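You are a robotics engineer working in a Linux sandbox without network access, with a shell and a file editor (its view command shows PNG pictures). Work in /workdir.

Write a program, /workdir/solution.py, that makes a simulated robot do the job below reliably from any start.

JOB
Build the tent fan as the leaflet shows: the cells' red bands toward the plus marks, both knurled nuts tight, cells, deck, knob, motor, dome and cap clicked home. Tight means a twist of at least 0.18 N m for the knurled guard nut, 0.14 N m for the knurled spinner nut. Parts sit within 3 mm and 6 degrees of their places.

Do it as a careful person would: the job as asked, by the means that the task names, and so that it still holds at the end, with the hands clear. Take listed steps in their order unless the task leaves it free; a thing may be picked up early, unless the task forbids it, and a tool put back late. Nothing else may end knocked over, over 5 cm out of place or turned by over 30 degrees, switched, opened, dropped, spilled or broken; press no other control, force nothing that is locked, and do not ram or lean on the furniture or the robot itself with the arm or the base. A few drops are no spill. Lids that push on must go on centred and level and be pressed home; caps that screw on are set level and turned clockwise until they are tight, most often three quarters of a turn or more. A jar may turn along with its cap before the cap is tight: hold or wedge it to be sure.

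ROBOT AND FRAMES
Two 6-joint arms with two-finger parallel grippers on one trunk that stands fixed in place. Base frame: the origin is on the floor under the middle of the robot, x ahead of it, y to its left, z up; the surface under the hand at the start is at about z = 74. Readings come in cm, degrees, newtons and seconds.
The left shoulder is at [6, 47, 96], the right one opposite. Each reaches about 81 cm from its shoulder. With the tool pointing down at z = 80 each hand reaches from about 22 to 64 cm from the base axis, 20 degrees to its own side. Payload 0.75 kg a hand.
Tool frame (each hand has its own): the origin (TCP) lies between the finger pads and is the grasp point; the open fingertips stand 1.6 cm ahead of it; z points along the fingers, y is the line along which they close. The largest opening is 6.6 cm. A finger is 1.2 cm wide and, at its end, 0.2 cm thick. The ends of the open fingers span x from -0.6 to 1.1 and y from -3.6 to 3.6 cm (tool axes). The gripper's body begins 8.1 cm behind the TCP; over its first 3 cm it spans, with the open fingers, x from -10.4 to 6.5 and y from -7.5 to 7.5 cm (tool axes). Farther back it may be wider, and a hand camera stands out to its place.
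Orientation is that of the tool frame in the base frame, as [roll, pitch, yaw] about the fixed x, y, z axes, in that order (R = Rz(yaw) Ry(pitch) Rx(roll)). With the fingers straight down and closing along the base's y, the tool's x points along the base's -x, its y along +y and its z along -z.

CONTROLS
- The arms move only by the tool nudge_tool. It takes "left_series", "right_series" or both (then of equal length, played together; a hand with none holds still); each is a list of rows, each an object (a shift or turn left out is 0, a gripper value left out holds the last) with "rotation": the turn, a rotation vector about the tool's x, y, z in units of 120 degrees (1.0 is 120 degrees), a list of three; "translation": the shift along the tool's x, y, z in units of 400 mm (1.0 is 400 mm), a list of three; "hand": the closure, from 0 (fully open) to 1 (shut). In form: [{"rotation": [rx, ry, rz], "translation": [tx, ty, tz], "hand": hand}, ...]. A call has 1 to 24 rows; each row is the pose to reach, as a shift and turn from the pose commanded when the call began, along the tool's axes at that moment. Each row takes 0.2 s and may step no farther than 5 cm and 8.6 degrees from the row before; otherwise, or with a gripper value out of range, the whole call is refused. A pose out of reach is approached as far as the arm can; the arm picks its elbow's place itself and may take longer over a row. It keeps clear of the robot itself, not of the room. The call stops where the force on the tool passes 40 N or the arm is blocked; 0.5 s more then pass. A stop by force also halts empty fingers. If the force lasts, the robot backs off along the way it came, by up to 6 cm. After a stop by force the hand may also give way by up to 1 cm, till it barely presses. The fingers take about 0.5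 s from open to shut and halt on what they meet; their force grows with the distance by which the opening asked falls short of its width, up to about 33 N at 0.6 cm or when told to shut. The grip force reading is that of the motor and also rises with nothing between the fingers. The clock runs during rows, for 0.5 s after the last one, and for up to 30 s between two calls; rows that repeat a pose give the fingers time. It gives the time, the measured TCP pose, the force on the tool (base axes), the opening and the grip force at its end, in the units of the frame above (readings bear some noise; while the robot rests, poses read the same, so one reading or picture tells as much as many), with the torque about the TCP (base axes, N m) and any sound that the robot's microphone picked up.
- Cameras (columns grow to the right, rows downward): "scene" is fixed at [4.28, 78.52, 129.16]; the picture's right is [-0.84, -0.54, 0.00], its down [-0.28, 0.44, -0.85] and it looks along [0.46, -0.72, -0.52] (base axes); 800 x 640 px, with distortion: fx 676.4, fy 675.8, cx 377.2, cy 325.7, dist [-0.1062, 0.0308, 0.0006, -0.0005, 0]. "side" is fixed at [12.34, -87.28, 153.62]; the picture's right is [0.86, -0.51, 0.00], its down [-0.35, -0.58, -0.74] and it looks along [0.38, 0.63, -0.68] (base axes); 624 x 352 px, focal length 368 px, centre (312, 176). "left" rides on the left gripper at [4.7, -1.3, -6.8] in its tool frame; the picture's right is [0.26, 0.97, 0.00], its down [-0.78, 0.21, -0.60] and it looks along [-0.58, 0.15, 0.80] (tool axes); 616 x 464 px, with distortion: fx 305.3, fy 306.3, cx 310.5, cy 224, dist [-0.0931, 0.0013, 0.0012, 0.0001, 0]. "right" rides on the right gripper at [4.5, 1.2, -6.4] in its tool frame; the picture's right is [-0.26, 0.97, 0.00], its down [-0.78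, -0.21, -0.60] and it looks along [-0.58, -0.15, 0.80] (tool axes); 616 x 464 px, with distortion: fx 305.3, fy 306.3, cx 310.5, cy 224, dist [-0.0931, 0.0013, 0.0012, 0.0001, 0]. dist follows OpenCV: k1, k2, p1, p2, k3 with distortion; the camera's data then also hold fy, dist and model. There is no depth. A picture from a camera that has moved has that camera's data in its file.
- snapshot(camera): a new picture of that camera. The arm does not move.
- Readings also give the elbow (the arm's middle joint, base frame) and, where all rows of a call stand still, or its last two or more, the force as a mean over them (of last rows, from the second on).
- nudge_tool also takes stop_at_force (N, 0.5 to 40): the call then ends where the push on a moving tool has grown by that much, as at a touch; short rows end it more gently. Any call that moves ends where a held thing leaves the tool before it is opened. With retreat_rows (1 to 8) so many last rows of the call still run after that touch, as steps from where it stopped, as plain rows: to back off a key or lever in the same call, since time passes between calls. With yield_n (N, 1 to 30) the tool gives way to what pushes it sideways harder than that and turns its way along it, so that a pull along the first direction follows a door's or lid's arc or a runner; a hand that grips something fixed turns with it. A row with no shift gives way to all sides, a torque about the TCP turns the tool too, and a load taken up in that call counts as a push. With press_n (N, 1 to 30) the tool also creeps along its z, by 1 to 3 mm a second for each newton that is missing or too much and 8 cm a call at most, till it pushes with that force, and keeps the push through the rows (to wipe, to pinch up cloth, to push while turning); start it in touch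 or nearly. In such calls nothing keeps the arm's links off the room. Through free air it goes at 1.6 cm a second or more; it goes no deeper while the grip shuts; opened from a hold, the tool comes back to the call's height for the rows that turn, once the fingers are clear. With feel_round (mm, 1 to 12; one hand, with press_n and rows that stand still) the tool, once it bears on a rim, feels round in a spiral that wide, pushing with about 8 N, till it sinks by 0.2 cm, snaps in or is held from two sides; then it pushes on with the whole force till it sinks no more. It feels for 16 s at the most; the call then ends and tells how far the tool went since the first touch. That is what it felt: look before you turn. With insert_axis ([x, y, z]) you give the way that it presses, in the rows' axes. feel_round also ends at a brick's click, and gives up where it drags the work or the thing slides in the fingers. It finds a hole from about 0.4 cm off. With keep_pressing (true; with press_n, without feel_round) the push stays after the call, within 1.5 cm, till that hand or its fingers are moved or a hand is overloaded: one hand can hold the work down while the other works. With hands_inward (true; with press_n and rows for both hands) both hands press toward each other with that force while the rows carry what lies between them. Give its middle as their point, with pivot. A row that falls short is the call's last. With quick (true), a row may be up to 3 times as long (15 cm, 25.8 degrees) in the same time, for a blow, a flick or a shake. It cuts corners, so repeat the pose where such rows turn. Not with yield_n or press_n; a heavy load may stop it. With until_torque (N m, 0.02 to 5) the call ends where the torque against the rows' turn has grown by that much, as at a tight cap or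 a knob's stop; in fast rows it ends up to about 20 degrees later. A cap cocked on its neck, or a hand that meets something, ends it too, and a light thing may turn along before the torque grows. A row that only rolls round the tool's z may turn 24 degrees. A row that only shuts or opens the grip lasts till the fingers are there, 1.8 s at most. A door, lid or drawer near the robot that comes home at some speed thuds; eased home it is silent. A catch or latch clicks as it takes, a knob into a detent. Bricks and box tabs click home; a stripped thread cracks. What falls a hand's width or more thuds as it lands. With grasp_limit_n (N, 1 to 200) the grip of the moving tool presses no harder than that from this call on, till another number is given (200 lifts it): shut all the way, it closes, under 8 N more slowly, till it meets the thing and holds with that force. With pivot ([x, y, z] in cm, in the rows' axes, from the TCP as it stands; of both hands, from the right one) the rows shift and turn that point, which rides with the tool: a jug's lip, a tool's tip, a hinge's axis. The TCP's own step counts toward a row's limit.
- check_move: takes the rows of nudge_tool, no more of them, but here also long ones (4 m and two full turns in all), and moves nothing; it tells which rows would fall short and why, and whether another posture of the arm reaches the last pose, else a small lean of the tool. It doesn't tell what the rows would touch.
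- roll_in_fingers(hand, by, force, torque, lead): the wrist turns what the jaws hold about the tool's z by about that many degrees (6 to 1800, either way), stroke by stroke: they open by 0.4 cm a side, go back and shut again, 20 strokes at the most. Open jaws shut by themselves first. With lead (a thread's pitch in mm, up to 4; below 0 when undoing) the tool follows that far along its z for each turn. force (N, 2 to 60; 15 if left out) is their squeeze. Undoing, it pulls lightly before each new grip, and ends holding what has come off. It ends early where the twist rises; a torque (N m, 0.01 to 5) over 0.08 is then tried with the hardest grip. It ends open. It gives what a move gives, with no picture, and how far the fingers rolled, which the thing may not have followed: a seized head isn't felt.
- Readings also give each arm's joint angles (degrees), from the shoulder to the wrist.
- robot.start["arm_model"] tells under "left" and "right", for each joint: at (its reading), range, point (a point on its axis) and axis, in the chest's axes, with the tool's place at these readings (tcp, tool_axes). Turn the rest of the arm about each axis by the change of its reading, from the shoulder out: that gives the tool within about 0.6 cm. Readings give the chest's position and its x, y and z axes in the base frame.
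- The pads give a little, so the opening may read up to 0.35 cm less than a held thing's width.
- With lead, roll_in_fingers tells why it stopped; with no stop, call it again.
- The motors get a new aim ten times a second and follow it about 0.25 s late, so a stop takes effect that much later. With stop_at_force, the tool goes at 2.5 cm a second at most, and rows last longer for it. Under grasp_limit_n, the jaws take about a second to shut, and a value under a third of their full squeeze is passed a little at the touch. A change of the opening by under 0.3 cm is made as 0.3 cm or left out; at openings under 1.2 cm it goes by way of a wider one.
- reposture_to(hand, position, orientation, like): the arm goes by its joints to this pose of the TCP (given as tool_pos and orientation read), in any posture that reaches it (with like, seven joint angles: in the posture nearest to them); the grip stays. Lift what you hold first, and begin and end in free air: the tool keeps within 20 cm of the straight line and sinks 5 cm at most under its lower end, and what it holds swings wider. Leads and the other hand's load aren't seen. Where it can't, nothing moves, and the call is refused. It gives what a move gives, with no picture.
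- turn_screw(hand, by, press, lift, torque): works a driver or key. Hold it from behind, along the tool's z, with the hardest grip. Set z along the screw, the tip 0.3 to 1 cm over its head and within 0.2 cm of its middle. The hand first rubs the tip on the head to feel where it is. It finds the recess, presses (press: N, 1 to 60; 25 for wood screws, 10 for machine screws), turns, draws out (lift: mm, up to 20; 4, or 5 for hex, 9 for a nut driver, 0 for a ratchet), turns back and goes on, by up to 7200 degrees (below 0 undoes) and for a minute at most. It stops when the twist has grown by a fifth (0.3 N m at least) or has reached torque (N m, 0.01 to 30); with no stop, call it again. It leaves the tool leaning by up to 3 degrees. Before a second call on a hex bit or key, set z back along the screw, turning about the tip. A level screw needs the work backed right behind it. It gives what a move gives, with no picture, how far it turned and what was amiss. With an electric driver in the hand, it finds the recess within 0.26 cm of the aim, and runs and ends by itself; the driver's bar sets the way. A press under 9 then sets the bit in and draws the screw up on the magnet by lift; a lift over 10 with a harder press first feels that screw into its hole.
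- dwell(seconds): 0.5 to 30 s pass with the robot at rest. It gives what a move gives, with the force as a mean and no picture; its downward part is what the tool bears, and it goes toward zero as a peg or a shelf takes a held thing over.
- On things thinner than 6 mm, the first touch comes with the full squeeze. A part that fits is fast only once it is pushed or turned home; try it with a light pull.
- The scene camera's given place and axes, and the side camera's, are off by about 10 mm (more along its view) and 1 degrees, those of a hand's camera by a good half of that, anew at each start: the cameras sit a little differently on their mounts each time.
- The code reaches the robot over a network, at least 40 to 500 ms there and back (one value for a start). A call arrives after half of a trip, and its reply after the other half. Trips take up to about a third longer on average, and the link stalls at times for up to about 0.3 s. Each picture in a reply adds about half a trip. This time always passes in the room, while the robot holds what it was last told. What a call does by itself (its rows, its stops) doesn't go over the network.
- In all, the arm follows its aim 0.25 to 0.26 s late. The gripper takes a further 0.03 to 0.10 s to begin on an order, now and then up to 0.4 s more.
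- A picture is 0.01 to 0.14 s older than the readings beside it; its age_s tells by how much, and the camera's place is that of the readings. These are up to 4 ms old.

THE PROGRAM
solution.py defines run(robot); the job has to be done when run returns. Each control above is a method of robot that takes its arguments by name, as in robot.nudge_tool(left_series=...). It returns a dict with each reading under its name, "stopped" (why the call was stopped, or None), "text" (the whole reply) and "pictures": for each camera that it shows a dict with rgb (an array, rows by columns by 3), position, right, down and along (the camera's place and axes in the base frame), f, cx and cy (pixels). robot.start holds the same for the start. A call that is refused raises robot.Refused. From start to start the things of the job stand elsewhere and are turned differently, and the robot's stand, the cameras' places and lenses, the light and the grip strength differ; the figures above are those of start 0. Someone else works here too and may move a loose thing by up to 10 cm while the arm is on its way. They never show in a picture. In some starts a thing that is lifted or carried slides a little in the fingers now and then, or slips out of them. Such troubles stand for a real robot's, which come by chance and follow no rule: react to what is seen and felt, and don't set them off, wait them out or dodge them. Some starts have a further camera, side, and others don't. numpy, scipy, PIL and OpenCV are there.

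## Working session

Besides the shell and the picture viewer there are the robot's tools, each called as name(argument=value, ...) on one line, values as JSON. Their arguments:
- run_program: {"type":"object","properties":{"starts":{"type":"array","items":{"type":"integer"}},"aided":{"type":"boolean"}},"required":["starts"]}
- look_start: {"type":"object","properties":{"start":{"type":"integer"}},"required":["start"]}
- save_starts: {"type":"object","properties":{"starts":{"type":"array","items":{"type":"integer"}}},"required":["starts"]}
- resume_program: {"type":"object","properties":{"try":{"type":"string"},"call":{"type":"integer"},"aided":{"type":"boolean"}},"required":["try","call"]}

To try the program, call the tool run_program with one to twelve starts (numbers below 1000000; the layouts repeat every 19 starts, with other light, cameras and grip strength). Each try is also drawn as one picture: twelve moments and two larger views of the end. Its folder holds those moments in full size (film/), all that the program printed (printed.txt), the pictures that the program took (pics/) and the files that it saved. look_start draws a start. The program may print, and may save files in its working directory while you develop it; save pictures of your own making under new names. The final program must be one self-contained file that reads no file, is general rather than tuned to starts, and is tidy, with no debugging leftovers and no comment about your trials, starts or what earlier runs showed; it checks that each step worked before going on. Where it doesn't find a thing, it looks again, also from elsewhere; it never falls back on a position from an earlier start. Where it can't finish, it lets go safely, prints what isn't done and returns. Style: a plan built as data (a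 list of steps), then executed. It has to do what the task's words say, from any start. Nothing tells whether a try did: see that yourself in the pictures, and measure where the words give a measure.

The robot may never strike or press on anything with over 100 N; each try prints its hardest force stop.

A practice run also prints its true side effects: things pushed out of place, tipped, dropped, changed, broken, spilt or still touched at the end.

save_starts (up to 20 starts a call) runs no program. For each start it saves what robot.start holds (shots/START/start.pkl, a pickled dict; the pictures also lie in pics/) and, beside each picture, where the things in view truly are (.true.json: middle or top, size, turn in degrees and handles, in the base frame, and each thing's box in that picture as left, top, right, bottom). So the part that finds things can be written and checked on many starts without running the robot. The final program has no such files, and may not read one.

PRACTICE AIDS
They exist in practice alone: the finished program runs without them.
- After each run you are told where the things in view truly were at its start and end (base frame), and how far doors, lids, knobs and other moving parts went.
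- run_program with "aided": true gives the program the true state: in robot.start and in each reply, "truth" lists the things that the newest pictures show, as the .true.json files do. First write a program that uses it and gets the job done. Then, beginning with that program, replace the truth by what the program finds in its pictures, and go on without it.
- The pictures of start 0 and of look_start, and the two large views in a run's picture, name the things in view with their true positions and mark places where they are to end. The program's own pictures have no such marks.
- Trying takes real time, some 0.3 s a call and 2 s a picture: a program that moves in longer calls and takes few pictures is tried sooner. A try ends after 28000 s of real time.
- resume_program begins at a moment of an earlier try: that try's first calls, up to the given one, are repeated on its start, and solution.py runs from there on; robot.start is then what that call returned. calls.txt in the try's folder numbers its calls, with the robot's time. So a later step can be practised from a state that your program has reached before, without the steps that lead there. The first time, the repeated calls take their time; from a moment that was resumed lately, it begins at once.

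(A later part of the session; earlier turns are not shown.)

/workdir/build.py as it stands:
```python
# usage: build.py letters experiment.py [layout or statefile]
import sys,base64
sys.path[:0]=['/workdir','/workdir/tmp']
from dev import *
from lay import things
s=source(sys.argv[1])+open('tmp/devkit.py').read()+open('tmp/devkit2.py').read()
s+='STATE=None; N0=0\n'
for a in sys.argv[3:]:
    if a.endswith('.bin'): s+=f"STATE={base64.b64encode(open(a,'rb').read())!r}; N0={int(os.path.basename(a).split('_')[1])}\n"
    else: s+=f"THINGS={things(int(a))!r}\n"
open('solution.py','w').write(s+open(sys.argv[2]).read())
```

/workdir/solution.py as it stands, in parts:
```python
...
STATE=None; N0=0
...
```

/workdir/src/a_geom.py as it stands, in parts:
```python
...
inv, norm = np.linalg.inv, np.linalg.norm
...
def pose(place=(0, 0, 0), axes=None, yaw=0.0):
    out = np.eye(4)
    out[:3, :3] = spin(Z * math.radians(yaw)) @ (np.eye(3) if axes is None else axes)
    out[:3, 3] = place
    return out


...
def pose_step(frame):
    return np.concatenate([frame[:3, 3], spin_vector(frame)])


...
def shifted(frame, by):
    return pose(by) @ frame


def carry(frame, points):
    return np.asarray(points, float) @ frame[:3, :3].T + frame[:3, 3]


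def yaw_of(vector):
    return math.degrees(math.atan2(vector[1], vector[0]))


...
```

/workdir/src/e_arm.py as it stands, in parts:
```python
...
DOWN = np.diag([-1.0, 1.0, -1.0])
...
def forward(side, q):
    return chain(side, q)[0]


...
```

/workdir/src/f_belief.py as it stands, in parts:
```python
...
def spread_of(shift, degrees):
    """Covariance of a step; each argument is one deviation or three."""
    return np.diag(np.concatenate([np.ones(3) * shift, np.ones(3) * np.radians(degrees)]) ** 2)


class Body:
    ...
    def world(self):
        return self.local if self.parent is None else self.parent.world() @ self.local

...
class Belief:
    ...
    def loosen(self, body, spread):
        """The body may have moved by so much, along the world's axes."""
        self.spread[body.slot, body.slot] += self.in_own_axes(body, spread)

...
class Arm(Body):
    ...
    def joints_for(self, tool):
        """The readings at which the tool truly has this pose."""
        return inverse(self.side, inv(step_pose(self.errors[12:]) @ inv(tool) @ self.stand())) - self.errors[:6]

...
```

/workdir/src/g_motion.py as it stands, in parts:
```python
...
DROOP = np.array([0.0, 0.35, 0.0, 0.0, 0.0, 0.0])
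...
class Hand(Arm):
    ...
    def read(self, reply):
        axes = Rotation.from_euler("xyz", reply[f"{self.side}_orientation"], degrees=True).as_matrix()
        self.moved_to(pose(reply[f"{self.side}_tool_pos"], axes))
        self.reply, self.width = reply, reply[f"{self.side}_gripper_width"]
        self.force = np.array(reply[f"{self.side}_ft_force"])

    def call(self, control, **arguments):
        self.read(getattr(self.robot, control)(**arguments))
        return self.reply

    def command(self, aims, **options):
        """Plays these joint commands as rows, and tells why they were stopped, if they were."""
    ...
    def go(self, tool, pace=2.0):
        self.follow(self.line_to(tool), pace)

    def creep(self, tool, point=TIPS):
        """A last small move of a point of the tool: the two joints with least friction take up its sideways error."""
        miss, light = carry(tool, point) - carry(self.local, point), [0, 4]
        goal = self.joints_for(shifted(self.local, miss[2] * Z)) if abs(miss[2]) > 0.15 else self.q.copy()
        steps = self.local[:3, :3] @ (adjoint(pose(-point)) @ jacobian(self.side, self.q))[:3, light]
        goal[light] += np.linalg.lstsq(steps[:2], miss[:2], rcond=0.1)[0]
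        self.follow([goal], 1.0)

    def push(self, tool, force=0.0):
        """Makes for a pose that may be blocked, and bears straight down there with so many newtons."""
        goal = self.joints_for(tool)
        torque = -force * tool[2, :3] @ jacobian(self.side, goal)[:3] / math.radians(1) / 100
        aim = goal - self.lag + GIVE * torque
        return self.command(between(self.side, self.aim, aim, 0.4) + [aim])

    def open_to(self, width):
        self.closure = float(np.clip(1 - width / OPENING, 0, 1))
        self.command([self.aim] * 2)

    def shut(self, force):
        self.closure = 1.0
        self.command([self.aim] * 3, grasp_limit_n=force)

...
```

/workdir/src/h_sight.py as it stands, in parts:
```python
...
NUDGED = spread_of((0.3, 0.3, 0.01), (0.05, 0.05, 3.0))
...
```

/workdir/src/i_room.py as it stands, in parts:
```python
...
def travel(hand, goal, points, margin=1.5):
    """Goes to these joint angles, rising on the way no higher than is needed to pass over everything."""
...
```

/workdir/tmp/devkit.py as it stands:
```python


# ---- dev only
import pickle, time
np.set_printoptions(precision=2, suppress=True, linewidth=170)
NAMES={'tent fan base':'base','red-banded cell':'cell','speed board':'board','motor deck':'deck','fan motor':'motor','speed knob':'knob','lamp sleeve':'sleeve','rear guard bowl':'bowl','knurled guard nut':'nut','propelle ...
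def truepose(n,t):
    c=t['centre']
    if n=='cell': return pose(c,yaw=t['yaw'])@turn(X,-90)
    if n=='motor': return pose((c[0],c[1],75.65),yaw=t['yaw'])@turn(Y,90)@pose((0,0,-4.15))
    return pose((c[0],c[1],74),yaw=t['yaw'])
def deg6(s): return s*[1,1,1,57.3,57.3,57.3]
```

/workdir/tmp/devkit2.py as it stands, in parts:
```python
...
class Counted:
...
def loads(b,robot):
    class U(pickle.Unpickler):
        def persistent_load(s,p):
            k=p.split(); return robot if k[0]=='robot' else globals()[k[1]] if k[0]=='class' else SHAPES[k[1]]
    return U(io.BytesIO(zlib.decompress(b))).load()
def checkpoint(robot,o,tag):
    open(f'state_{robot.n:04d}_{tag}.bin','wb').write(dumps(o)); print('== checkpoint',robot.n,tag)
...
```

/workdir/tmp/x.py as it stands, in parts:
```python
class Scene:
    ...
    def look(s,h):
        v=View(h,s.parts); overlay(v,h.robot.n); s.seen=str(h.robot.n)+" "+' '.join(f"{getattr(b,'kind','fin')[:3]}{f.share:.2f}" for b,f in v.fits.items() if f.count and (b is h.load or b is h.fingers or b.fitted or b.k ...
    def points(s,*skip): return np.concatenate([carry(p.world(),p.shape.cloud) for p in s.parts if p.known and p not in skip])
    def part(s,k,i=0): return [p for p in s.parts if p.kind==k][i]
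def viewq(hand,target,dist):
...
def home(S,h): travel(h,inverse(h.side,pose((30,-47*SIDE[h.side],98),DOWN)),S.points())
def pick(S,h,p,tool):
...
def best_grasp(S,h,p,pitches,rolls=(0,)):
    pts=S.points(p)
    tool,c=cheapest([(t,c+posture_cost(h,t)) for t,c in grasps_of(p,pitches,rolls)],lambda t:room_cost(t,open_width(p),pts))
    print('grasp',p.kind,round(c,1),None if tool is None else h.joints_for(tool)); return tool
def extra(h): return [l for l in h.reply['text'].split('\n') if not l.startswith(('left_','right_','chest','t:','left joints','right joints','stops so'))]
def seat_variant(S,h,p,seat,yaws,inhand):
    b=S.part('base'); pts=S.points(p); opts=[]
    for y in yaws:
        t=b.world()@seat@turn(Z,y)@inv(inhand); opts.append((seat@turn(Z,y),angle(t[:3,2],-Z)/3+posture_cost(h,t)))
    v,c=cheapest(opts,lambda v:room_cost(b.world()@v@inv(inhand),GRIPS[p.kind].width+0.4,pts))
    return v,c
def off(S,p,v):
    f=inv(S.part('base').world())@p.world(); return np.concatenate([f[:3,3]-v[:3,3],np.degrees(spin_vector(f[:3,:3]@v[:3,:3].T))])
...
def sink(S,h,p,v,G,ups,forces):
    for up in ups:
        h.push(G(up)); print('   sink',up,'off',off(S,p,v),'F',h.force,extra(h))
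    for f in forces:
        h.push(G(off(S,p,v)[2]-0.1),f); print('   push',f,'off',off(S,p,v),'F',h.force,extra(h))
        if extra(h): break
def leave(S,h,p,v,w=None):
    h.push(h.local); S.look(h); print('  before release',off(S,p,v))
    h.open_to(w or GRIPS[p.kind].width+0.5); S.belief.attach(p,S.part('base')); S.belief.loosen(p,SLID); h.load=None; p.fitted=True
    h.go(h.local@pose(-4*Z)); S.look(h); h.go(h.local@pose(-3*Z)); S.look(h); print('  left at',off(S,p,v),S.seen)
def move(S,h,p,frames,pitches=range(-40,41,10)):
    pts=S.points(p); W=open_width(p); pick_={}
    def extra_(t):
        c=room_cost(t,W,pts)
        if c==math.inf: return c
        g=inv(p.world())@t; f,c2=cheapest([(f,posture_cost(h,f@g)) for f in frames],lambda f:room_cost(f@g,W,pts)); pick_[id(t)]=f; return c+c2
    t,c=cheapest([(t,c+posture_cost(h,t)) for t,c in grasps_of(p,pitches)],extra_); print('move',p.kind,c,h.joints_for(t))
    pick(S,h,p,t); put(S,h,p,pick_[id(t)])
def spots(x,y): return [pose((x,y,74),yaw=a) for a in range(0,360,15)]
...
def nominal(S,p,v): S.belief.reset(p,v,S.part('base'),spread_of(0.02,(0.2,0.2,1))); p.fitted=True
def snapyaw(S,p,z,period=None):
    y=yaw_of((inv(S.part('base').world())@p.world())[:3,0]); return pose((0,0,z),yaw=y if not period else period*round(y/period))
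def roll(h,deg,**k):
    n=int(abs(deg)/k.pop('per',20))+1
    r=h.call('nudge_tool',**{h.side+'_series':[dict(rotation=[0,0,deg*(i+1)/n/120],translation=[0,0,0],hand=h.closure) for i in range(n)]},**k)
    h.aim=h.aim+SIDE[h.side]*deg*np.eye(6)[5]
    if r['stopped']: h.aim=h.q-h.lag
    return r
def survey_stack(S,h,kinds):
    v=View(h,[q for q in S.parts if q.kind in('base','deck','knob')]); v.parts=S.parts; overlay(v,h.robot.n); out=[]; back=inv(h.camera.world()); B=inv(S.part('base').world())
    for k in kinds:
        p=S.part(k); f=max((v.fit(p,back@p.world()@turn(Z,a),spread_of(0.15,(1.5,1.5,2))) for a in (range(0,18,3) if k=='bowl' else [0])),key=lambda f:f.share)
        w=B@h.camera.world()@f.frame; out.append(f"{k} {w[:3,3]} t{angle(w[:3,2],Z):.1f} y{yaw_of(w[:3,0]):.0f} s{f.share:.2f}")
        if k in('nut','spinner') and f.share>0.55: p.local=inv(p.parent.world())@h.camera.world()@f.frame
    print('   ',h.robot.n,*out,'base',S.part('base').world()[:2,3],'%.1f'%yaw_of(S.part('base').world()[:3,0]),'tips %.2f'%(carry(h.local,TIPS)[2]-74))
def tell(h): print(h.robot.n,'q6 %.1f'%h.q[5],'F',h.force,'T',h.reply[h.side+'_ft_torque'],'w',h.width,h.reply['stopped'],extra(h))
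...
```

run_program(starts=[12])

```text
start 12: the program ran to its end; ended at 56 s after 48 calls; force stops 0; side effects: none; picture: runs/026_start12/film.png
truly, at the start (base frame, cm): tent fan base middle [41.9, -2.1, 75.5], turned -8.0 degrees; speed board middle [27.6, 18.7, 75.6], turned 25.0 degrees; lamp sleeve middle [31.7, 44.8, 75.4], turned -116.0 degrees; rear guard bowl middle [63.4, 43.5, 75.9], turned 95.0 degrees; propeller middle [44.6, -26.0, 75.2], turned 155.0 degrees; red-banded cell middle [27.5, 32.3, 74.9], turned -159.0 degrees; red-banded cell middle [30.6, 9.3, 74.9], turned -69.0 degrees; red-banded cell middle [41.1, 24.6, 74.9], turned -31.0 degrees; red-banded cell middle [38.9, 10.3, 74.9], turned 61.0 degrees; motor deck middle [55.8, 14.0, 74.9], turned 1.0 degrees; speed knob middle [52.3, 2.4, 74.7], turned 171.0 degrees; fan motor middle [53.6, 27.2, 75.6], turned -31.0 degrees; knurled guard nut middle [56.5, -6.5, 74.6], turned 51.0 degrees; knurled spinner nut middle [32.5, -28.1, 74.8], turned -92.0 degrees; domed guard middle [45.6, -47.0, 76.1], turned 147.0 degrees; hub cap middle [60.3, -18.8, 74.7], turned -172.0 degrees
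truly, at the end (base frame, cm): tent fan base middle [41.9, -2.1, 75.5], turned -8.0 degrees; speed board middle [27.6, 18.7, 75.6], turned 25.0 degrees; lamp sleeve middle [31.7, 44.8, 75.4], turned -116.0 degrees; rear guard bowl middle [63.4, 43.5, 75.9], turned 95.0 degrees; propeller middle [44.6, -26.0, 75.2], turned 155.0 degrees; red-banded cell middle [27.5, 32.3, 74.9], turned -159.0 degrees; red-banded cell middle [30.6, 9.3, 74.9], turned -69.0 degrees; red-banded cell middle [41.1, 24.6, 74.9], turned -31.0 degrees; red-banded cell middle [38.9, 10.3, 74.9], turned 61.0 degrees; motor deck middle [55.8, 14.0, 74.9], turned 1.0 degrees; speed knob middle [52.3, 2.4, 74.7], turned 171.0 degrees; fan motor middle [53.6, 27.2, 75.6], turned -31.0 degrees; knurled guard nut middle [56.5, -6.5, 74.6], turned 51.0 degrees; knurled spinner nut middle [32.5, -28.1, 74.8], turned -92.0 degrees; domed guard middle [45.6, -47.0, 76.1], turned 147.0 degrees; hub cap middle [60.3, -18.8, 74.7], turned -172.0 degrees
plain
[[-0.03  0.01 -0.01 -0.01 -0.02  0.02  0.02  0.03  0.12  0.14]
 [ 0.23  0.17  0.4   0.4   0.42  0.35  0.35  0.37  0.52  0.52]
 [-0.11  0.02  0.31  0.31  0.8   0.93  0.93  0.99  1.55  1.44]]
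rep
[[0.16 0.14 0.15 0.17 0.17 0.17 0.18 0.18 0.18 0.18]
 [0.08 0.13 0.15 0.09 0.09 0.09 0.16 0.16 0.16 0.16]
 [0.26 0.23 0.29 0.84 0.84 0.84 1.25 1.25 1.25 1.25]]
wig1
[[0.24 0.24 0.21 0.28 0.29 0.28 0.29 0.29 0.3  0.27]
 [0.06 0.05 0.04 0.03 0.03 0.12 0.12 0.13 0.12 0.19]
 [0.4  0.41 0.45 0.78 0.79 1.3  1.29 1.38 1.39 1.44]]
wig4
[[0.25 0.2  0.21 0.27 0.25 0.34 0.29 0.29 0.27 0.31]
 [0.03 0.21 0.2  0.18 0.21 0.11 0.28 0.26 0.25 0.18]
 [0.22 0.19 0.19 0.65 0.84 1.25 1.24 1.24 1.48 1.61]]
```

```bash
cd /workdir && python3 - <<'EOF'
f='src/g_motion.py'; s=open(f).read()
s=s.replace('''        goal = self.joints_for(shifted(self.local, miss[2] * Z)) if abs(miss[2]) > 0.15 else self.q.copy()
''','''        goal = self.joints_for(shifted(self.local, miss[2] * Z))
''')
open(f,'w').write(s)
EOF
cat >> tmp/x1.py <<'EOF'
def centre_on(S,h,z):
    goal=pose(carry(S.part('base').world(),(0,0,z+1.55)),DOWN,yaw_of(-h.local[:3,0]))
    h.go(shifted(goal,2*Z)); h.go(shifted(goal,1.0*Z)); S.look(h); goal=pose(carry(S.part('base').world(),(0,0,z+1.55)),DOWN,yaw_of(-h.local[:3,0]))
    for up in (0.65,0.3,0): h.creep(shifted(goal,up*Z),1.55*Z)
    print('      off',deg6(pose_step(inv(goal)@h.local))); return goal
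EOF
cat > tmp/x1b.py <<'EOF'
def run(robot):
    robot=Counted(robot,N0); S=loads(base64.b64decode(STATE),robot); L,R=S.hands['left'],S.hands['right']
    p=S.part('nut'); b=S.part('base'); K=('motor','bowl','nut'); S.part('bowl').known=False; S.part('motor').known=False
    goal=centre_on(S,L,7.15)
    for k in range(4):
        L.shut(12); tell(L); r=roll(L,300,until_torque=0.12,per=15); tell(L); stop=r['stopped']; q=L.q[5]
        L.open_to(5.2); 
        if extra(L): tell(L)
        roll(L,q-152); survey_stack(S,L,K)
        if stop: break
    checkpoint(robot,S,'snug')
    goal=centre_on(S,L,7.1); L.shut(200); tell(L)
    for f in (8,15,22):
        L.push(goal,f); tell(L)
        if extra(L): break
    L.push(goal,12); tell(L); print(L.local[:3,3]); checkpoint(robot,S,'pressing')
    for k in range(16):
        roll(L,5); tell(L)
        if extra(L): break
    print(L.local[:3,3]); L.push(L.local); L.open_to(5.2); survey_stack(S,L,K)
EOF
cat tmp/x1.py tmp/x1b.py > tmp/x.py; ./py build.py abcdefghij tmp/x.py runs/024_start12/state_0624*.bin
```

```text
(no output)
```

resume_program(try="024_start12", call=624)

```text
start 12: the program ran to its end; ended at 742 s after 45 calls; force stops 0; side effects: tf rear is still touched; picture: runs/027_start12/film.png
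truly, at the start (base frame, cm): tent fan base middle [41.9, -2.1, 75.5], turned -8.0 degrees; speed board middle [27.6, 18.7, 75.6], turned 25.0 degrees; lamp sleeve middle [31.7, 44.8, 75.4], turned -116.0 degrees; rear guard bowl middle [63.4, 43.5, 75.9], turned 95.0 degrees; propeller middle [44.6, -26.0, 75.2], turned 155.0 degrees; red-banded cell middle [27.5, 32.3, 74.9], turned -159.0 degrees; red-banded cell middle [30.6, 9.3, 74.9], turned -69.0 degrees; red-banded cell middle [41.1, 24.6, 74.9], turned -31.0 degrees; red-banded cell middle [38.9, 10.3, 74.9], turned 61.0 degrees; motor deck middle [55.8, 14.0, 74.9], turned 1.0 degrees; speed knob middle [52.3, 2.4, 74.7], turned 171.0 degrees; fan motor middle [53.6, 27.2, 75.6], turned -31.0 degrees; knurled guard nut middle [56.5, -6.5, 74.6], turned 51.0 degrees; knurled spinner nut middle [32.5, -28.1, 74.8], turned -92.0 degrees; domed guard middle [45.6, -47.0, 76.1], turned 147.0 degrees; hub cap middle [60.3, -18.8, 74.7], turned -172.0 degrees
truly, at the end (base frame, cm): tent fan base middle [45.6, 39.4, 75.5], turned 18.0 degrees; lamp sleeve middle [45.7, 39.4, 78.8], turned -86.0 degrees; rear guard bowl middle [45.6, 39.4, 82.3], turned 21.0 degrees; propeller middle [44.6, -26.0, 75.2], turned 155.0 degrees; motor deck middle [45.6, 39.4, 77.5], turned 18.0 degrees; speed knob middle [51.1, 36.5, 78.2], turned -104.0 degrees; fan motor middle [45.6, 39.4, 81.5], turned -70.0 degrees; knurled guard nut middle [45.6, 39.4, 81.3], turned 65.0 degrees; knurled spinner nut middle [32.5, -28.1, 74.8], turned -92.0 degrees; domed guard middle [45.6, -47.0, 76.1], turned 147.0 degrees; hub cap middle [60.3, -18.8, 74.7], turned -172.0 degrees
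0.01  0.07 -0.09]
631 q6 150.9 F [ 3.4 -0.2  5.9] T [0.09, 0.16, -0.03] w 4.02 None []
632 q6 -148.5 F [-0.1  0.6  0.3] T [0.02, -0.08, 0.0] w 4.02 None []
    635 motor [-0.08  0.17  3.48] t1.3 y91 s0.66 bowl [-0.01  0.04  6.59] t0.1 y58 s0.83 nut [-0.    0.09  6.93] t1.4 y73 s0.43 base [45.72 39.33] 20.6 tips 6.94
636 q6 151.3 F [-2.7  0.5 -0.3] T [0.01, -0.18, -0.02] w 4.05 None []
637 q6 -98.3 F [0.6 1.2 0. ] T [-0.01, 0.03, -0.14] w 4.05 stopped in row 20 (left hand): the torque grew by the amount asked; the commanded pose is now the measured one ['stopped in row 20 (left hand): the torque grew by the amount asked; the commanded pose is now the measured one']
    640 motor [-0.03  0.06  3.48] t1.6 y91 s0.58 bowl [-0.08  0.11  6.57] t0.1 y38 s0.83 nut [0.01 0.08 6.86] t0.9 y73 s0.40 base [45.72 39.33] 20.5 tips 6.90
== checkpoint 640 snug
      off [-0.07 -0.09 -0.05  0.   -0.04 -0.1 ]
647 q6 153.1 F [1.8 0.  5.7] T [-0.02, 0.18, 0.05] w 4.02 None []
648 q6 152.9 F [ 0.3 -0.5 15.2] T [0.13, 0.1, -0.05] w 4.02 None []
649 q6 152.8 F [ 3.8 -0.5 21. ] T [-0.01, 0.23, -0.09] w 4.02 None ['heard: snap']
650 q6 152.8 F [-1.1  1.4 18.7] T [-0.11, -0.17, -0.12] w 4.02 None []
[45.7  39.39 82.46]
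== checkpoint 650 pressing
651 q6 149.7 F [ 3.  -1.2 15.2] T [-0.01, 0.15, 0.21] w 3.99 None []
652 q6 146.0 F [ 2.7 -0.6 13.9] T [0.15, 0.02, 0.47] w 3.96 None []
653 q6 142.1 F [ 4.1 -1.4 15.4] T [-0.02, 0.1, 0.66] w 3.96 None []
654 q6 137.9 F [ 1.9 -0.6 14.8] T [-0.04, 0.14, 0.71] w 3.96 None []
655 q6 133.6 F [ 2.3 -1.4 12.5] T [0.0, 0.1, 0.85] w 3.96 None []
656 q6 129.2 F [ 2.2 -1.2 12.9] T [0.06, 0.1, 0.93] w 3.99 None []
657 q6 124.0 F [ 2.6 -3.5 12.7] T [0.09, 0.11, 0.9] w 4.02 None []
658 q6 119.0 F [ 3.1 -3.2 12.1] T [0.0, 0.29, 0.82] w 4.05 None []
659 q6 111.2 F [ 3.4 -2.6 12.3] T [-0.17, 0.06, 0.5] w 4.02 None []
660 q6 106.9 F [ 2.4 -4.6 12.5] T [-0.01, 0.06, 0.56] w 3.96 None []
661 q6 102.8 F [ 1.8 -4.3 10.9] T [0.02, 0.0, 0.61] w 3.96 None []
662 q6 96.7 F [ 1.3 -4.9 12.7] T [0.06, 0.02, 0.51] w 3.87 None []
663 q6 91.3 F [ 3.8 -4.7 13.7] T [0.04, 0.05, 0.46] w 3.87 None []
664 q6 87.5 F [ 0.4 -3.5 15.5] T [-0.11, -0.16, 0.73] w 3.84 None []
665 q6 81.4 F [-3.5 -4.4 15.1] T [-0.18, -0.38, 0.52] w 3.75 None []
666 q6 78.0 F [-3.9 -4.2 13.5] T [-0.17, -0.53, 0.75] w 3.69 None []
[45.23 38.41 82.21]
    669 motor [0.01 0.01 3.34] t2.8 y91 s0.61 bowl [-0.04  0.09  6.45] t0.2 y38 s0.82 nut [0.05 0.04 6.76] t0.6 y74 s0.42 base [45.63 39.32] 18.6 tips 6.70
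```

```bash
cd /workdir && cut -c1-260 runs/027_start12/printed.txt | head -12
```

```text
      off [-0.   -0.11 -0.08  0.01  0.07 -0.09]
631 q6 150.9 F [ 3.4 -0.2  5.9] T [0.09, 0.16, -0.03] w 4.02 None []
632 q6 -148.5 F [-0.1  0.6  0.3] T [0.02, -0.08, 0.0] w 4.02 None []
    635 motor [-0.08  0.17  3.48] t1.3 y91 s0.66 bowl [-0.01  0.04  6.59] t0.1 y58 s0.83 nut [-0.    0.09  6.93] t1.4 y73 s0.43 base [45.72 39.33] 20.6 tips 6.94
636 q6 151.3 F [-2.7  0.5 -0.3] T [0.01, -0.18, -0.02] w 4.05 None []
637 q6 -98.3 F [0.6 1.2 0. ] T [-0.01, 0.03, -0.14] w 4.05 stopped in row 20 (left hand): the torque grew by the amount asked; the commanded pose is now the measured one ['stopped in row 20 (left hand): the torque grew by the amount asked; the commanded pose i
    640 motor [-0.03  0.06  3.48] t1.6 y91 s0.58 bowl [-0.08  0.11  6.57] t0.1 y38 s0.83 nut [0.01 0.08 6.86] t0.9 y73 s0.40 base [45.72 39.33] 20.5 tips 6.90
== checkpoint 640 snug
      off [-0.07 -0.09 -0.05  0.   -0.04 -0.1 ]
647 q6 153.1 F [1.8 0.  5.7] T [-0.02, 0.18, 0.05] w 4.02 None []
648 q6 152.9 F [ 0.3 -0.5 15.2] T [0.13, 0.1, -0.05] w 4.02 None []
649 q6 152.8 F [ 3.8 -0.5 21. ] T [-0.01, 0.23, -0.09] w 4.02 None ['heard: snap']
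```

```bash
cd /workdir && cat >> tmp/x1.py <<'EOF'
def ferry(S,L,R,p,at):
    home(S,L); travel(R,viewq(R,p.world()[:3,3],26),S.points()); S.belief.loosen(p,NUDGED); S.look(R); print(S.seen)
    move(S,R,p,spots(*at)); home(S,R); travel(L,viewq(L,p.world()[:3,3],26),S.points()); S.belief.loosen(p,NUDGED); S.look(L); print(S.seen)
def bring2(S,h,p,v,ups):
    b=S.part('base'); G=lambda up: shifted(b.world()@v,up*Z)@inv(p.local)
    travel(h,h.joints_for(G(ups[0][0])),S.points(p))
    for i,(up,see) in enumerate(ups[1:]):
        if see: S.look(h); print('    seen off',off(S,p,v),S.seen)
        h.go(G(up)) if i<2 else h.creep(G(up),p.local[:3,3]); print('   at',up,'off',off(S,p,v),'F',h.force)
    return G
EOF
cat > tmp/x1b.py <<'EOF'
def run(robot):
    robot=Counted(robot,N0); S=loads(base64.b64decode(STATE),robot); L,R=S.hands['left'],S.hands['right']
    p=S.part('nut'); b=S.part('base'); K=('motor','bowl','nut')
    roll(L,30,until_torque=0.35,per=2); tell(L); print(L.reply['text'][:200]); L.call('dwell',seconds=0.5); tell(L)
    L.open_to(5.2); tell(L); L.go(shifted(L.local,5*Z)); survey_stack(S,L,K)
    nominal(S,p,pose((0,0,6.66))); bw=S.part('bowl'); bw.known=S.part('motor').known=True; nominal(S,bw,pose((0,0,6.4),yaw=38)); S.belief.loosen(bw,spread_of(0.05,(0.1,0.1,6))); S.look(L); print(S.seen)
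    p=S.part('propeller'); ferry(S,L,R,p,(34,3)); t=best_grasp(S,L,p,[0]); pick(S,L,p,t); checkpoint(robot,S,'propheld')
    v,c=seat_variant(S,L,p,pose((0,0,8.35)),range(0,360,15),p.local); print(c)
    G=bring2(S,L,p,v,[(8,0),(6,1),(5,1),(4.5,1),(4.1,1),(3.7,0)]); checkpoint(robot,S,'prop')
    sink(S,L,p,v,G,[3.4,3.1,2.8,2.4,2,1.6,1.2,0.8,0.5,0.25,0.0],[])
    leave(S,L,p,v); checkpoint(robot,S,'propin')
EOF
cat tmp/x1.py tmp/x1b.py > tmp/x.py; ./py build.py abcdefghij tmp/x.py runs/027_start12/state_0650*.bin
```

```text
(no output)
```

resume_program(try="027_start12", call=650)

```text
start 12: the program ran to its end; ended at 811 s after 77 calls; force stops 0; side effects: none; picture: runs/028_start12/film.png
truly, at the start (base frame, cm): tent fan base middle [41.9, -2.1, 75.5], turned -8.0 degrees; speed board middle [27.6, 18.7, 75.6], turned 25.0 degrees; lamp sleeve middle [31.7, 44.8, 75.4], turned -116.0 degrees; rear guard bowl middle [63.4, 43.5, 75.9], turned 95.0 degrees; propeller middle [44.6, -26.0, 75.2], turned 155.0 degrees; red-banded cell middle [27.5, 32.3, 74.9], turned -159.0 degrees; red-banded cell middle [30.6, 9.3, 74.9], turned -69.0 degrees; red-banded cell middle [41.1, 24.6, 74.9], turned -31.0 degrees; red-banded cell middle [38.9, 10.3, 74.9], turned 61.0 degrees; motor deck middle [55.8, 14.0, 74.9], turned 1.0 degrees; speed knob middle [52.3, 2.4, 74.7], turned 171.0 degrees; fan motor middle [53.6, 27.2, 75.6], turned -31.0 degrees; knurled guard nut middle [56.5, -6.5, 74.6], turned 51.0 degrees; knurled spinner nut middle [32.5, -28.1, 74.8], turned -92.0 degrees; domed guard middle [45.6, -47.0, 76.1], turned 147.0 degrees; hub cap middle [60.3, -18.8, 74.7], turned -172.0 degrees
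truly, at the end (base frame, cm): tent fan base middle [45.7, 39.3, 75.5], turned 20.0 degrees; lamp sleeve middle [45.8, 39.4, 78.8], turned -85.0 degrees; rear guard bowl middle [45.6, 39.4, 82.3], turned 22.0 degrees; propeller middle [45.9, 39.2, 83.5], turned -130.0 degrees; motor deck middle [45.7, 39.3, 77.5], turned 19.0 degrees; speed knob middle [51.2, 36.6, 78.2], turned -103.0 degrees; fan motor middle [45.7, 39.3, 81.5], turned -68.0 degrees; knurled guard nut middle [45.7, 39.3, 81.3], turned 90.0 degrees; knurled spinner nut middle [32.5, -28.1, 74.8], turned -92.0 degrees; domed guard middle [45.6, -47.0, 76.1], turned 147.0 degrees; hub cap middle [60.3, -18.8, 74.7], turned -172.0 degrees
 147.4 F [-0.2 -0.3  6.6] T [-0.09, -0.02, 0.02] w 3.96 None []
653 q6 147.5 F [1.2 0.4 0.6] T [-0.01, 0.15, 0.01] w 5.16 None []
    655 motor [-0.14  0.17  3.37] t1.0 y91 s0.76 bowl [-0.09  0.12  6.43] t0.1 y56 s0.89 nut [-0.01  0.1   6.74] t0.2 y74 s0.79 base [45.72 39.33] 20.5 tips 12.40
656 fin0.78 dec0.89 bow0.89 mot0.81 sle0.85 nut0.88 kno0.90
659 fin0.89
move propeller 0.0030509036206514727 [28.12 35.23 96.54  0.95 49.04 -6.1 ]
  width 2.88
  inhand [ 0.18  0.3  -0.03  0.57 -0.12 -1.16] 672 fin0.61 pro0.81
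placed [-0.14  0.01  0.01 -0.14  0.4  -0.19]
686 fin0.92 bas0.84
grasp propeller 0.0 [57.09 47.55 71.78  1.3  60.57 -3.24]
  width 2.88
  inhand [ 0.01  0.   -0.08  0.35  0.01  0.17] 699 fin0.74 pro0.79
== checkpoint 699 propheld
0.06738494914564017
    seen off [-0.3  -0.13  7.83 -0.76  0.83  0.42] 701 fin0.68 pro0.77 dec0.89 bow0.90 nut0.87
   at 6 off [ 0.01  0.17  6.04  0.02 -0.07  0.14] F [ 0.5 -0.5  2.3]
    seen off [-0.01  0.17  6.04  0.03 -0.07  0.25] 703 fin0.67 pro0.76 dec0.87 bow0.89
   at 5 off [-0.03 -0.08  4.96 -0.03 -0.11 -0.1 ] F [1.2 0.8 2.2]
    seen off [-0.04 -0.11  4.98  0.01 -0.09 -0.05] 705 fin0.68 pro0.75 dec0.87 bow0.88
   at 4.5 off [-0.08 -0.1   4.51  0.02 -0.04 -0.18] F [-0.1 -0.7  3.4]
    seen off [-0.06 -0.1   4.53  0.01 -0.04 -0.14] 707 fin0.65 pro0.73 dec0.89 bow0.87
   at 4.1 off [-0.   -0.08  4.08 -0.08  0.   -0.07] F [0.7 0.  2.1]
   at 3.7 off [-0.    0.02  3.68 -0.08  0.01  0.11] F [-0.3  0.9  2.7]
== checkpoint 709 prop
   sink 3.4 off [ 0.04 -0.01  3.37 -0.03  0.1   0.09] F [0.1 0.  1.9] []
   sink 3.1 off [ 0.01  0.    3.17 -0.09  0.01  0.08] F [ 0.6 -0.6  1.8] []
   sink 2.8 off [ 0.03  0.02  2.78 -0.09  0.02  0.06] F [0.2 0.2 2. ] []
   sink 2.4 off [-0.02  0.02  2.37 -0.04  0.11  0.04] F [ 1.3 -1.3  2.4] []
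   sink 2 off [ 0.01  0.01  2.09 -0.05  0.11  0.12] F [-0.4  0.5  3. ] []
   sink 1.6 off [-0.    0.02  1.63 -0.11  0.04  0.09] F [ 0.2 -0.1  3. ] []
   sink 1.2 off [-0.02  0.02  1.24 -0.11  0.04  0.07] F [0.7 0.4 2.4] []
   sink 0.8 off [-0.01  0.02  0.79 -0.01  0.22  0.06] F [-1.1 -0.1  3.4] []
   sink 0.5 off [-0.01  0.01  0.51 -0.02  0.23  0.04] F [-1.7  0.3  4. ] []
   sink 0.25 off [-0.    0.02  0.27  0.03  0.32  0.03] F [-1.3 -0.4  4.1] []
   sink 0.0 off [-0.01 -0.01  0.13 -0.02  0.23  0.02] F [-1.8 -0.1  6. ] []
  before release [-0.01  0.01  0.13 -0.07  0.2   0.11]
  left at [ 0.01 -0.    0.16 -0.02 -0.16  0.31] 727 fin0.80 dec0.89 bow0.81 pro0.59 mot0.91 nut0.35
== checkpoint 727 propin
```

```bash
cd /workdir && cut -c1-260 runs/028_start12/printed.txt | head -28
```

```text
651 q6 147.4 F [-0.8  0.8  5.8] T [-0.03, 0.01, 0.01] w 3.96 stopped in row 6 (left hand): the torque grew by the amount asked; the commanded pose is now the measured one ['stopped in row 6 (left hand): the torque grew by the amount asked; the commanded pose i
t: 726.5
left_tool_pos: [45.66, 39.41, 82.46]
left_orientation: [179.0, -1.0, -41.6]
left_ft_force: [-0.8, 0.8, 5.8]
left_ft_torque: [-0.03, 0.01, 0.01]
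left_gripper_width: 3.96
left_grasp_force: 30.6
652 q6 147.4 F [-0.2 -0.3  6.6] T [-0.09, -0.02, 0.02] w 3.96 None []
653 q6 147.5 F [1.2 0.4 0.6] T [-0.01, 0.15, 0.01] w 5.16 None []
    655 motor [-0.14  0.17  3.37] t1.0 y91 s0.76 bowl [-0.09  0.12  6.43] t0.1 y56 s0.89 nut [-0.01  0.1   6.74] t0.2 y74 s0.79 base [45.72 39.33] 20.5 tips 12.40
656 fin0.78 dec0.89 bow0.89 mot0.81 sle0.85 nut0.88 kno0.90
659 fin0.89
move propeller 0.0030509036206514727 [28.12 35.23 96.54  0.95 49.04 -6.1 ]
  width 2.88
  inhand [ 0.18  0.3  -0.03  0.57 -0.12 -1.16] 672 fin0.61 pro0.81
placed [-0.14  0.01  0.01 -0.14  0.4  -0.19]
686 fin0.92 bas0.84
grasp propeller 0.0 [57.09 47.55 71.78  1.3  60.57 -3.24]
  width 2.88
  inhand [ 0.01  0.   -0.08  0.35  0.01  0.17] 699 fin0.74 pro0.79
== checkpoint 699 propheld
0.06738494914564017
    seen off [-0.3  -0.13  7.83 -0.76  0.83  0.42] 701 fin0.68 pro0.77 dec0.89 bow0.90 nut0.87
   at 6 off [ 0.01  0.17  6.04  0.02 -0.07  0.14] F [ 0.5 -0.5  2.3]
    seen off [-0.01  0.17  6.04  0.03 -0.07  0.25] 703 fin0.67 pro0.76 dec0.87 bow0.89
   at 5 off [-0.03 -0.08  4.96 -0.03 -0.11 -0.1 ] F [1.2 0.8 2.2]
    seen off [-0.04 -0.11  4.98  0.01 -0.09 -0.05] 705 fin0.68 pro0.75 dec0.87 bow0.88
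```

```bash
cd /workdir && cat >> tmp/x1.py <<'EOF'
def relax(h): h.lag=DROOP.copy(); h.command([h.q-h.lag]*2)
EOF
cat > tmp/x1b.py <<'EOF'
def run(robot):
    robot=Counted(robot,N0); S=loads(base64.b64decode(STATE),robot); L,R=S.hands['left'],S.hands['right']
    b=S.part('base'); K=('bowl','propeller','spinner'); pr=S.part('propeller'); nominal(S,pr,snapyaw(S,pr,8.35))
    p=S.part('spinner'); ferry(S,L,R,p,(34,3)); t=best_grasp(S,L,p,[0])@pose((0.3,0,0)); pick(S,L,p,t); checkpoint(robot,S,'spinheld')
    v=min([pose((0,0,10.75),yaw=a) for a in range(0,360,10)],key=lambda v:abs(L.joints_for(S.part('base').world()@v@inv(p.local))[5]-150))
    G=bring2(S,L,p,v,[(5,0),(3.2,1),(2.4,1),(1.9,1),(1.5,1),(1.15,0)]); checkpoint(robot,S,'spin')
    for up in (0.95,0.8,0.65,0.5,0.35):
        L.push(G(up)); print('   sink',up,'off',off(S,p,v),'F',L.force,extra(L))
        if L.force[2]>4.5: break
    L.open_to(3.6); tell(L); L.load=None; nominal(S,p,shifted(v,off(S,p,v)[2]*Z)); pr.known=False; survey_stack(S,L,K)
    goal=centre_on(S,L,p.local[2,3]+0.4); relax(L); print(L.local[:3,3]-goal[:3,3]); checkpoint(robot,S,'spinon')
    for k in range(9):
        L.shut(12); r=roll(L,300,until_torque=0.12,per=15); tell(L); stop=r['stopped']; q=L.q[5]
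        L.open_to(3.6); 
        if extra(L): tell(L)
        roll(L,q-152); survey_stack(S,L,K[1:])
        if stop: break
    checkpoint(robot,S,'snug')
EOF
cat tmp/x1.py tmp/x1b.py > tmp/x.py; ./py build.py abcdefghij tmp/x.py runs/028_start12/state_0727*.bin
```

```text
(no output)
```

resume_program(try="028_start12", call=727)

```text
start 12: the program ran to its end; ended at 985 s after 107 calls; force stops 0; side effects: none; picture: runs/029_start12/film.png
truly, at the start (base frame, cm): tent fan base middle [41.9, -2.1, 75.5], turned -8.0 degrees; speed board middle [27.6, 18.7, 75.6], turned 25.0 degrees; lamp sleeve middle [31.7, 44.8, 75.4], turned -116.0 degrees; rear guard bowl middle [63.4, 43.5, 75.9], turned 95.0 degrees; propeller middle [44.6, -26.0, 75.2], turned 155.0 degrees; red-banded cell middle [27.5, 32.3, 74.9], turned -159.0 degrees; red-banded cell middle [30.6, 9.3, 74.9], turned -69.0 degrees; red-banded cell middle [41.1, 24.6, 74.9], turned -31.0 degrees; red-banded cell middle [38.9, 10.3, 74.9], turned 61.0 degrees; motor deck middle [55.8, 14.0, 74.9], turned 1.0 degrees; speed knob middle [52.3, 2.4, 74.7], turned 171.0 degrees; fan motor middle [53.6, 27.2, 75.6], turned -31.0 degrees; knurled guard nut middle [56.5, -6.5, 74.6], turned 51.0 degrees; knurled spinner nut middle [32.5, -28.1, 74.8], turned -92.0 degrees; domed guard middle [45.6, -47.0, 76.1], turned 147.0 degrees; hub cap middle [60.3, -18.8, 74.7], turned -172.0 degrees
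truly, at the end (base frame, cm): tent fan base middle [45.7, 39.3, 75.5], turned 19.0 degrees; lamp sleeve middle [45.6, 39.3, 78.8], turned -84.0 degrees; rear guard bowl middle [45.6, 39.3, 82.4], turned 18.0 degrees; propeller middle [45.8, 39.2, 83.6], turned -134.0 degrees; motor deck middle [45.7, 39.3, 77.5], turned 19.0 degrees; speed knob middle [51.2, 36.6, 78.2], turned -103.0 degrees; knurled guard nut middle [45.7, 39.3, 81.4], turned 87.0 degrees; knurled spinner nut middle [45.7, 39.3, 85.7], turned 132.0 degrees; domed guard middle [45.6, -47.0, 76.1], turned 147.0 degrees; hub cap middle [60.3, -18.8, 74.7], turned -172.0 degrees
int 781 spin
   sink 0.95 off [-0.03  0.    0.81  0.09  0.2  -0.02] F [-0.3  0.2  2. ] []
   sink 0.8 off [-0.02  0.03  0.77  0.04  0.07 -0.03] F [2.2 0.  2.2] []
   sink 0.65 off [-0.01 -0.02  0.67 -0.05  0.02 -0.03] F [ 1.5 -0.3  2.8] []
   sink 0.5 off [ 0.01 -0.02  0.66 -0.05  0.02 -0.03] F [0.5 0.2 8.2] []
786 q6 146.4 F [1.  0.1 0.5] T [-0.06, 0.01, 0.0] w 3.6 None []
    787 bowl [-0.09  0.07  6.43] t0.1 y56 s0.35 propeller [ 0.01 -0.05  8.49] t0.5 y-150 s0.62 spinner [ 0.04 -0.02 11.46] t0.8 y100 s0.29 base [45.7  39.31] 20.3 tips 11.74
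      off [ 0.05  0.06 -0.02 -0.02 -0.24  0.02]
[ 0.   -0.07  0.01]
== checkpoint 794 spinon
796 q6 -151.9 F [-0.9  0.   0. ] T [0.11, 0.13, 0.04] w 2.55 None ['heard: pop']
    799 propeller [-0.01 -0.07  8.6 ] t0.7 y-155 s0.63 spinner [ 0.01 -0.04 11.48] t0.6 y100 s0.28 base [45.7  39.31] 20.3 tips 11.80
801 q6 -147.9 F [ 1.   0.8 -0.9] T [0.04, 0.1, 0.0] w 2.46 None []
    804 propeller [ 0.01 -0.04  8.6 ] t0.6 y-155 s0.62 spinner [ 0.04 -0.03 11.42] t0.5 y100 s0.30 base [45.7  39.31] 20.3 tips 11.80
806 q6 -148.0 F [ 1.4 -0.1 -1.2] T [0.1, 0.04, -0.01] w 2.43 None []
    809 propeller [ 0.01 -0.04  8.59] t0.6 y-155 s0.64 spinner [ 0.04 -0.02 11.34] t0.2 y100 s0.31 base [45.7  39.31] 20.3 tips 11.80
811 q6 -147.9 F [-0.4  0.3  0.5] T [0.09, 0.11, 0.04] w 2.52 None []
    814 propeller [ 0.01 -0.04  8.59] t0.6 y-155 s0.63 spinner [ 0.02 -0.02 11.26] t0.5 y100 s0.33 base [45.7  39.31] 20.3 tips 11.81
816 q6 -148.3 F [ 0.6 -0.4 -0.1] T [0.08, 0.12, 0.05] w 2.49 None []
    819 propeller [ 0.04 -0.04  8.61] t1.4 y-154 s0.62 spinner [ 0.05 -0.04 11.22] t0.6 y100 s0.32 base [45.7  39.31] 20.3 tips 11.79
821 q6 -147.9 F [-1.9  0.2  0. ] T [0.09, 0.1, 0.06] w 2.43 None []
    824 propeller [ 0.02 -0.03  8.6 ] t1.4 y-155 s0.63 spinner [ 0.03 -0.03 11.15] t0.6 y100 s0.30 base [45.7  39.31] 20.3 tips 11.78
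826 q6 -147.9 F [ 0.6 -0.6 -1.3] T [0.03, 0.11, 0.0] w 2.52 None []
    829 propeller [ 0.01 -0.02  8.6 ] t1.2 y-155 s0.62 spinner [ 0.02 -0.05 11.07] t0.5 y100 s0.32 base [45.7  39.31] 20.3 tips 11.79
831 q6 -3.9 F [1.4 0.3 0. ] T [-0.08, -0.06, -0.04] w 0.0 stopped in row 11 (left hand): the held thing left the tool; the commanded pose is now the measured one ['stopped in row 11 (left hand): the held thing left the tool; the commanded pose is now the measured one']
    834 propeller [ 0.03 -0.01  8.61] t0.4 y-155 s0.63 spinner [ 0.04 -0.06 11.07] t0.7 y100 s0.29 base [45.7  39.31] 20.3 tips 11.79
== checkpoint 834 snug
```

```bash
cd /workdir && cut -c1-200 runs/029_start12/printed.txt | sed -n 3,34p
```

```text
  width 2.43
  inhand [-0.22  0.21  0.23  0.66  1.03 -0.85] 743 fin0.89 spi0.82
placed [-0.3   0.02  0.06  0.76  0.73 -0.91]
757 fin0.92 dec0.92 bas0.86
grasp spinner 0.0 [57.35 48.72 72.24  0.24 59.51 -2.93]
  width 2.49
  inhand [ 0.04  0.01 -0.15 -0.58 -1.   -1.22] 770 fin0.90 spi0.80
== checkpoint 770 spinheld
    seen off [-0.32 -0.31  4.73 -0.55  1.24 -0.46] 773 fin0.68 spi0.70 dec0.86 bow0.74 pro0.63 mot0.91 nut0.25
   at 3.2 off [ 0.18  0.04  3.37  0.02 -0.3   0.02] F [1.1 0.3 2.2]
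    seen off [ 0.23  0.06  3.35 -0.06 -0.44 -0.14] 775 fin0.68 spi0.72 dec0.90 bow0.76 pro0.61 nut0.27
   at 2.4 off [ 0.02 -0.02  2.33 -0.38 -0.05  0.47] F [ 0.3 -0.4  2.8]
    seen off [-0.   -0.    2.29 -0.39  0.1   0.62] 777 fin0.72 spi0.70 dec0.91 bow0.74 pro0.60 nut0.29
   at 1.9 off [ 0.03 -0.03  1.85 -0.29  0.13  0.72] F [0.9 0.1 2.3]
    seen off [ 0.04 -0.03  1.88 -0.45  0.17  0.35] 779 fin0.71 spi0.66 dec0.91 bow0.73 pro0.59 nut0.24
   at 1.5 off [-0.03  0.01  1.56 -0.34  0.19  0.31] F [ 1.1 -0.7  2.6]
   at 1.15 off [ 0.02 -0.02  1.21 -0.44  0.15  0.39] F [1.3 0.2 3.5]
== checkpoint 781 spin
   sink 0.95 off [-0.03  0.    0.81  0.09  0.2  -0.02] F [-0.3  0.2  2. ] []
   sink 0.8 off [-0.02  0.03  0.77  0.04  0.07 -0.03] F [2.2 0.  2.2] []
   sink 0.65 off [-0.01 -0.02  0.67 -0.05  0.02 -0.03] F [ 1.5 -0.3  2.8] []
   sink 0.5 off [ 0.01 -0.02  0.66 -0.05  0.02 -0.03] F [0.5 0.2 8.2] []
786 q6 146.4 F [1.  0.1 0.5] T [-0.06, 0.01, 0.0] w 3.6 None []
    787 bowl [-0.09  0.07  6.43] t0.1 y56 s0.35 propeller [ 0.01 -0.05  8.49] t0.5 y-150 s0.62 spinner [ 0.04 -0.02 11.46] t0.8 y100 s0.29 base [45.7  39.31] 20.3 tips 11.74
      off [ 0.05  0.06 -0.02 -0.02 -0.24  0.02]
[ 0.   -0.07  0.01]
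== checkpoint 794 spinon
796 q6 -151.9 F [-0.9  0.   0. ] T [0.11, 0.13, 0.04] w 2.55 None ['heard: pop']
    799 propeller [-0.01 -0.07  8.6 ] t0.7 y-155 s0.63 spinner [ 0.01 -0.04 11.48] t0.6 y100 s0.28 base [45.7  39.31] 20.3 tips 11.80
801 q6 -147.9 F [ 1.   0.8 -0.9] T [0.04, 0.1, 0.0] w 2.46 None []
    804 propeller [ 0.01 -0.04  8.6 ] t0.6 y-155 s0.62 spinner [ 0.04 -0.03 11.42] t0.5 y100 s0.30 base [45.7  39.31] 20.3 tips 11.80
806 q6 -148.0 F [ 1.4 -0.1 -1.2] T [0.1, 0.04, -0.01] w 2.43 None []
```

```bash
cd /workdir && cat > tmp/x1b.py <<'EOF'
def run(robot):
    robot=Counted(robot,N0); S=loads(base64.b64decode(STATE),robot); L,R=S.hands['left'],S.hands['right']
    b=S.part('base'); K=('propeller','spinner'); pr=S.part('propeller'); p=S.part('spinner'); home_=L.local.copy(); z=0
    for k in range(10):
        T=lambda z: pose(home_[:3,3]-z*Z,L.local[:3,:3])
        L.shut(200 if k>=0 else 12); L.push(T(z),6); tell(L)
        n=20; aims=[L.aim+np.eye(6)[5]*-300*(i+1)/n+(L.joints_for(T(z+0.083*(i+1)/n))-L.joints_for(T(z))) for i in range(n)]
        rows=[]; origin=inv(forward('left',L.aim))
        for i in range(n):
            st=pose_step(origin@forward('left',aims[i]-np.eye(6)[5]*-300*(i+1)/n)); rows.append(dict(translation=(st[:3]/40).tolist(),rotation=[0,0,300*(i+1)/n/120],hand=1.0))
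        r=L.call('nudge_tool',left_series=rows,until_torque=0.15); stop=r['stopped']; L.aim=L.q.copy() if stop else aims[-1]; tell(L); z+=0.083; print('    tool',L.local[:3,3]-T(z)[:3,3]); q=L.q[5]
        if stop: break
        L.push(T(z)); L.open_to(3.6)
        if extra(L): tell(L)
        roll(L,q-152); survey_stack(S,L,K)
    checkpoint(robot,S,'snug')
    L.push(T(z),12); tell(L)
    for k in range(14):
        roll(L,3); tell(L)
        if extra(L): break
    L.push(T(z)); L.open_to(3.6); survey_stack(S,L,K)
EOF
cat tmp/x1.py tmp/x1b.py > tmp/x.py; ./py build.py abcdefghij tmp/x.py runs/029_start12/state_0794*.bin
```

```text
(no output)
```

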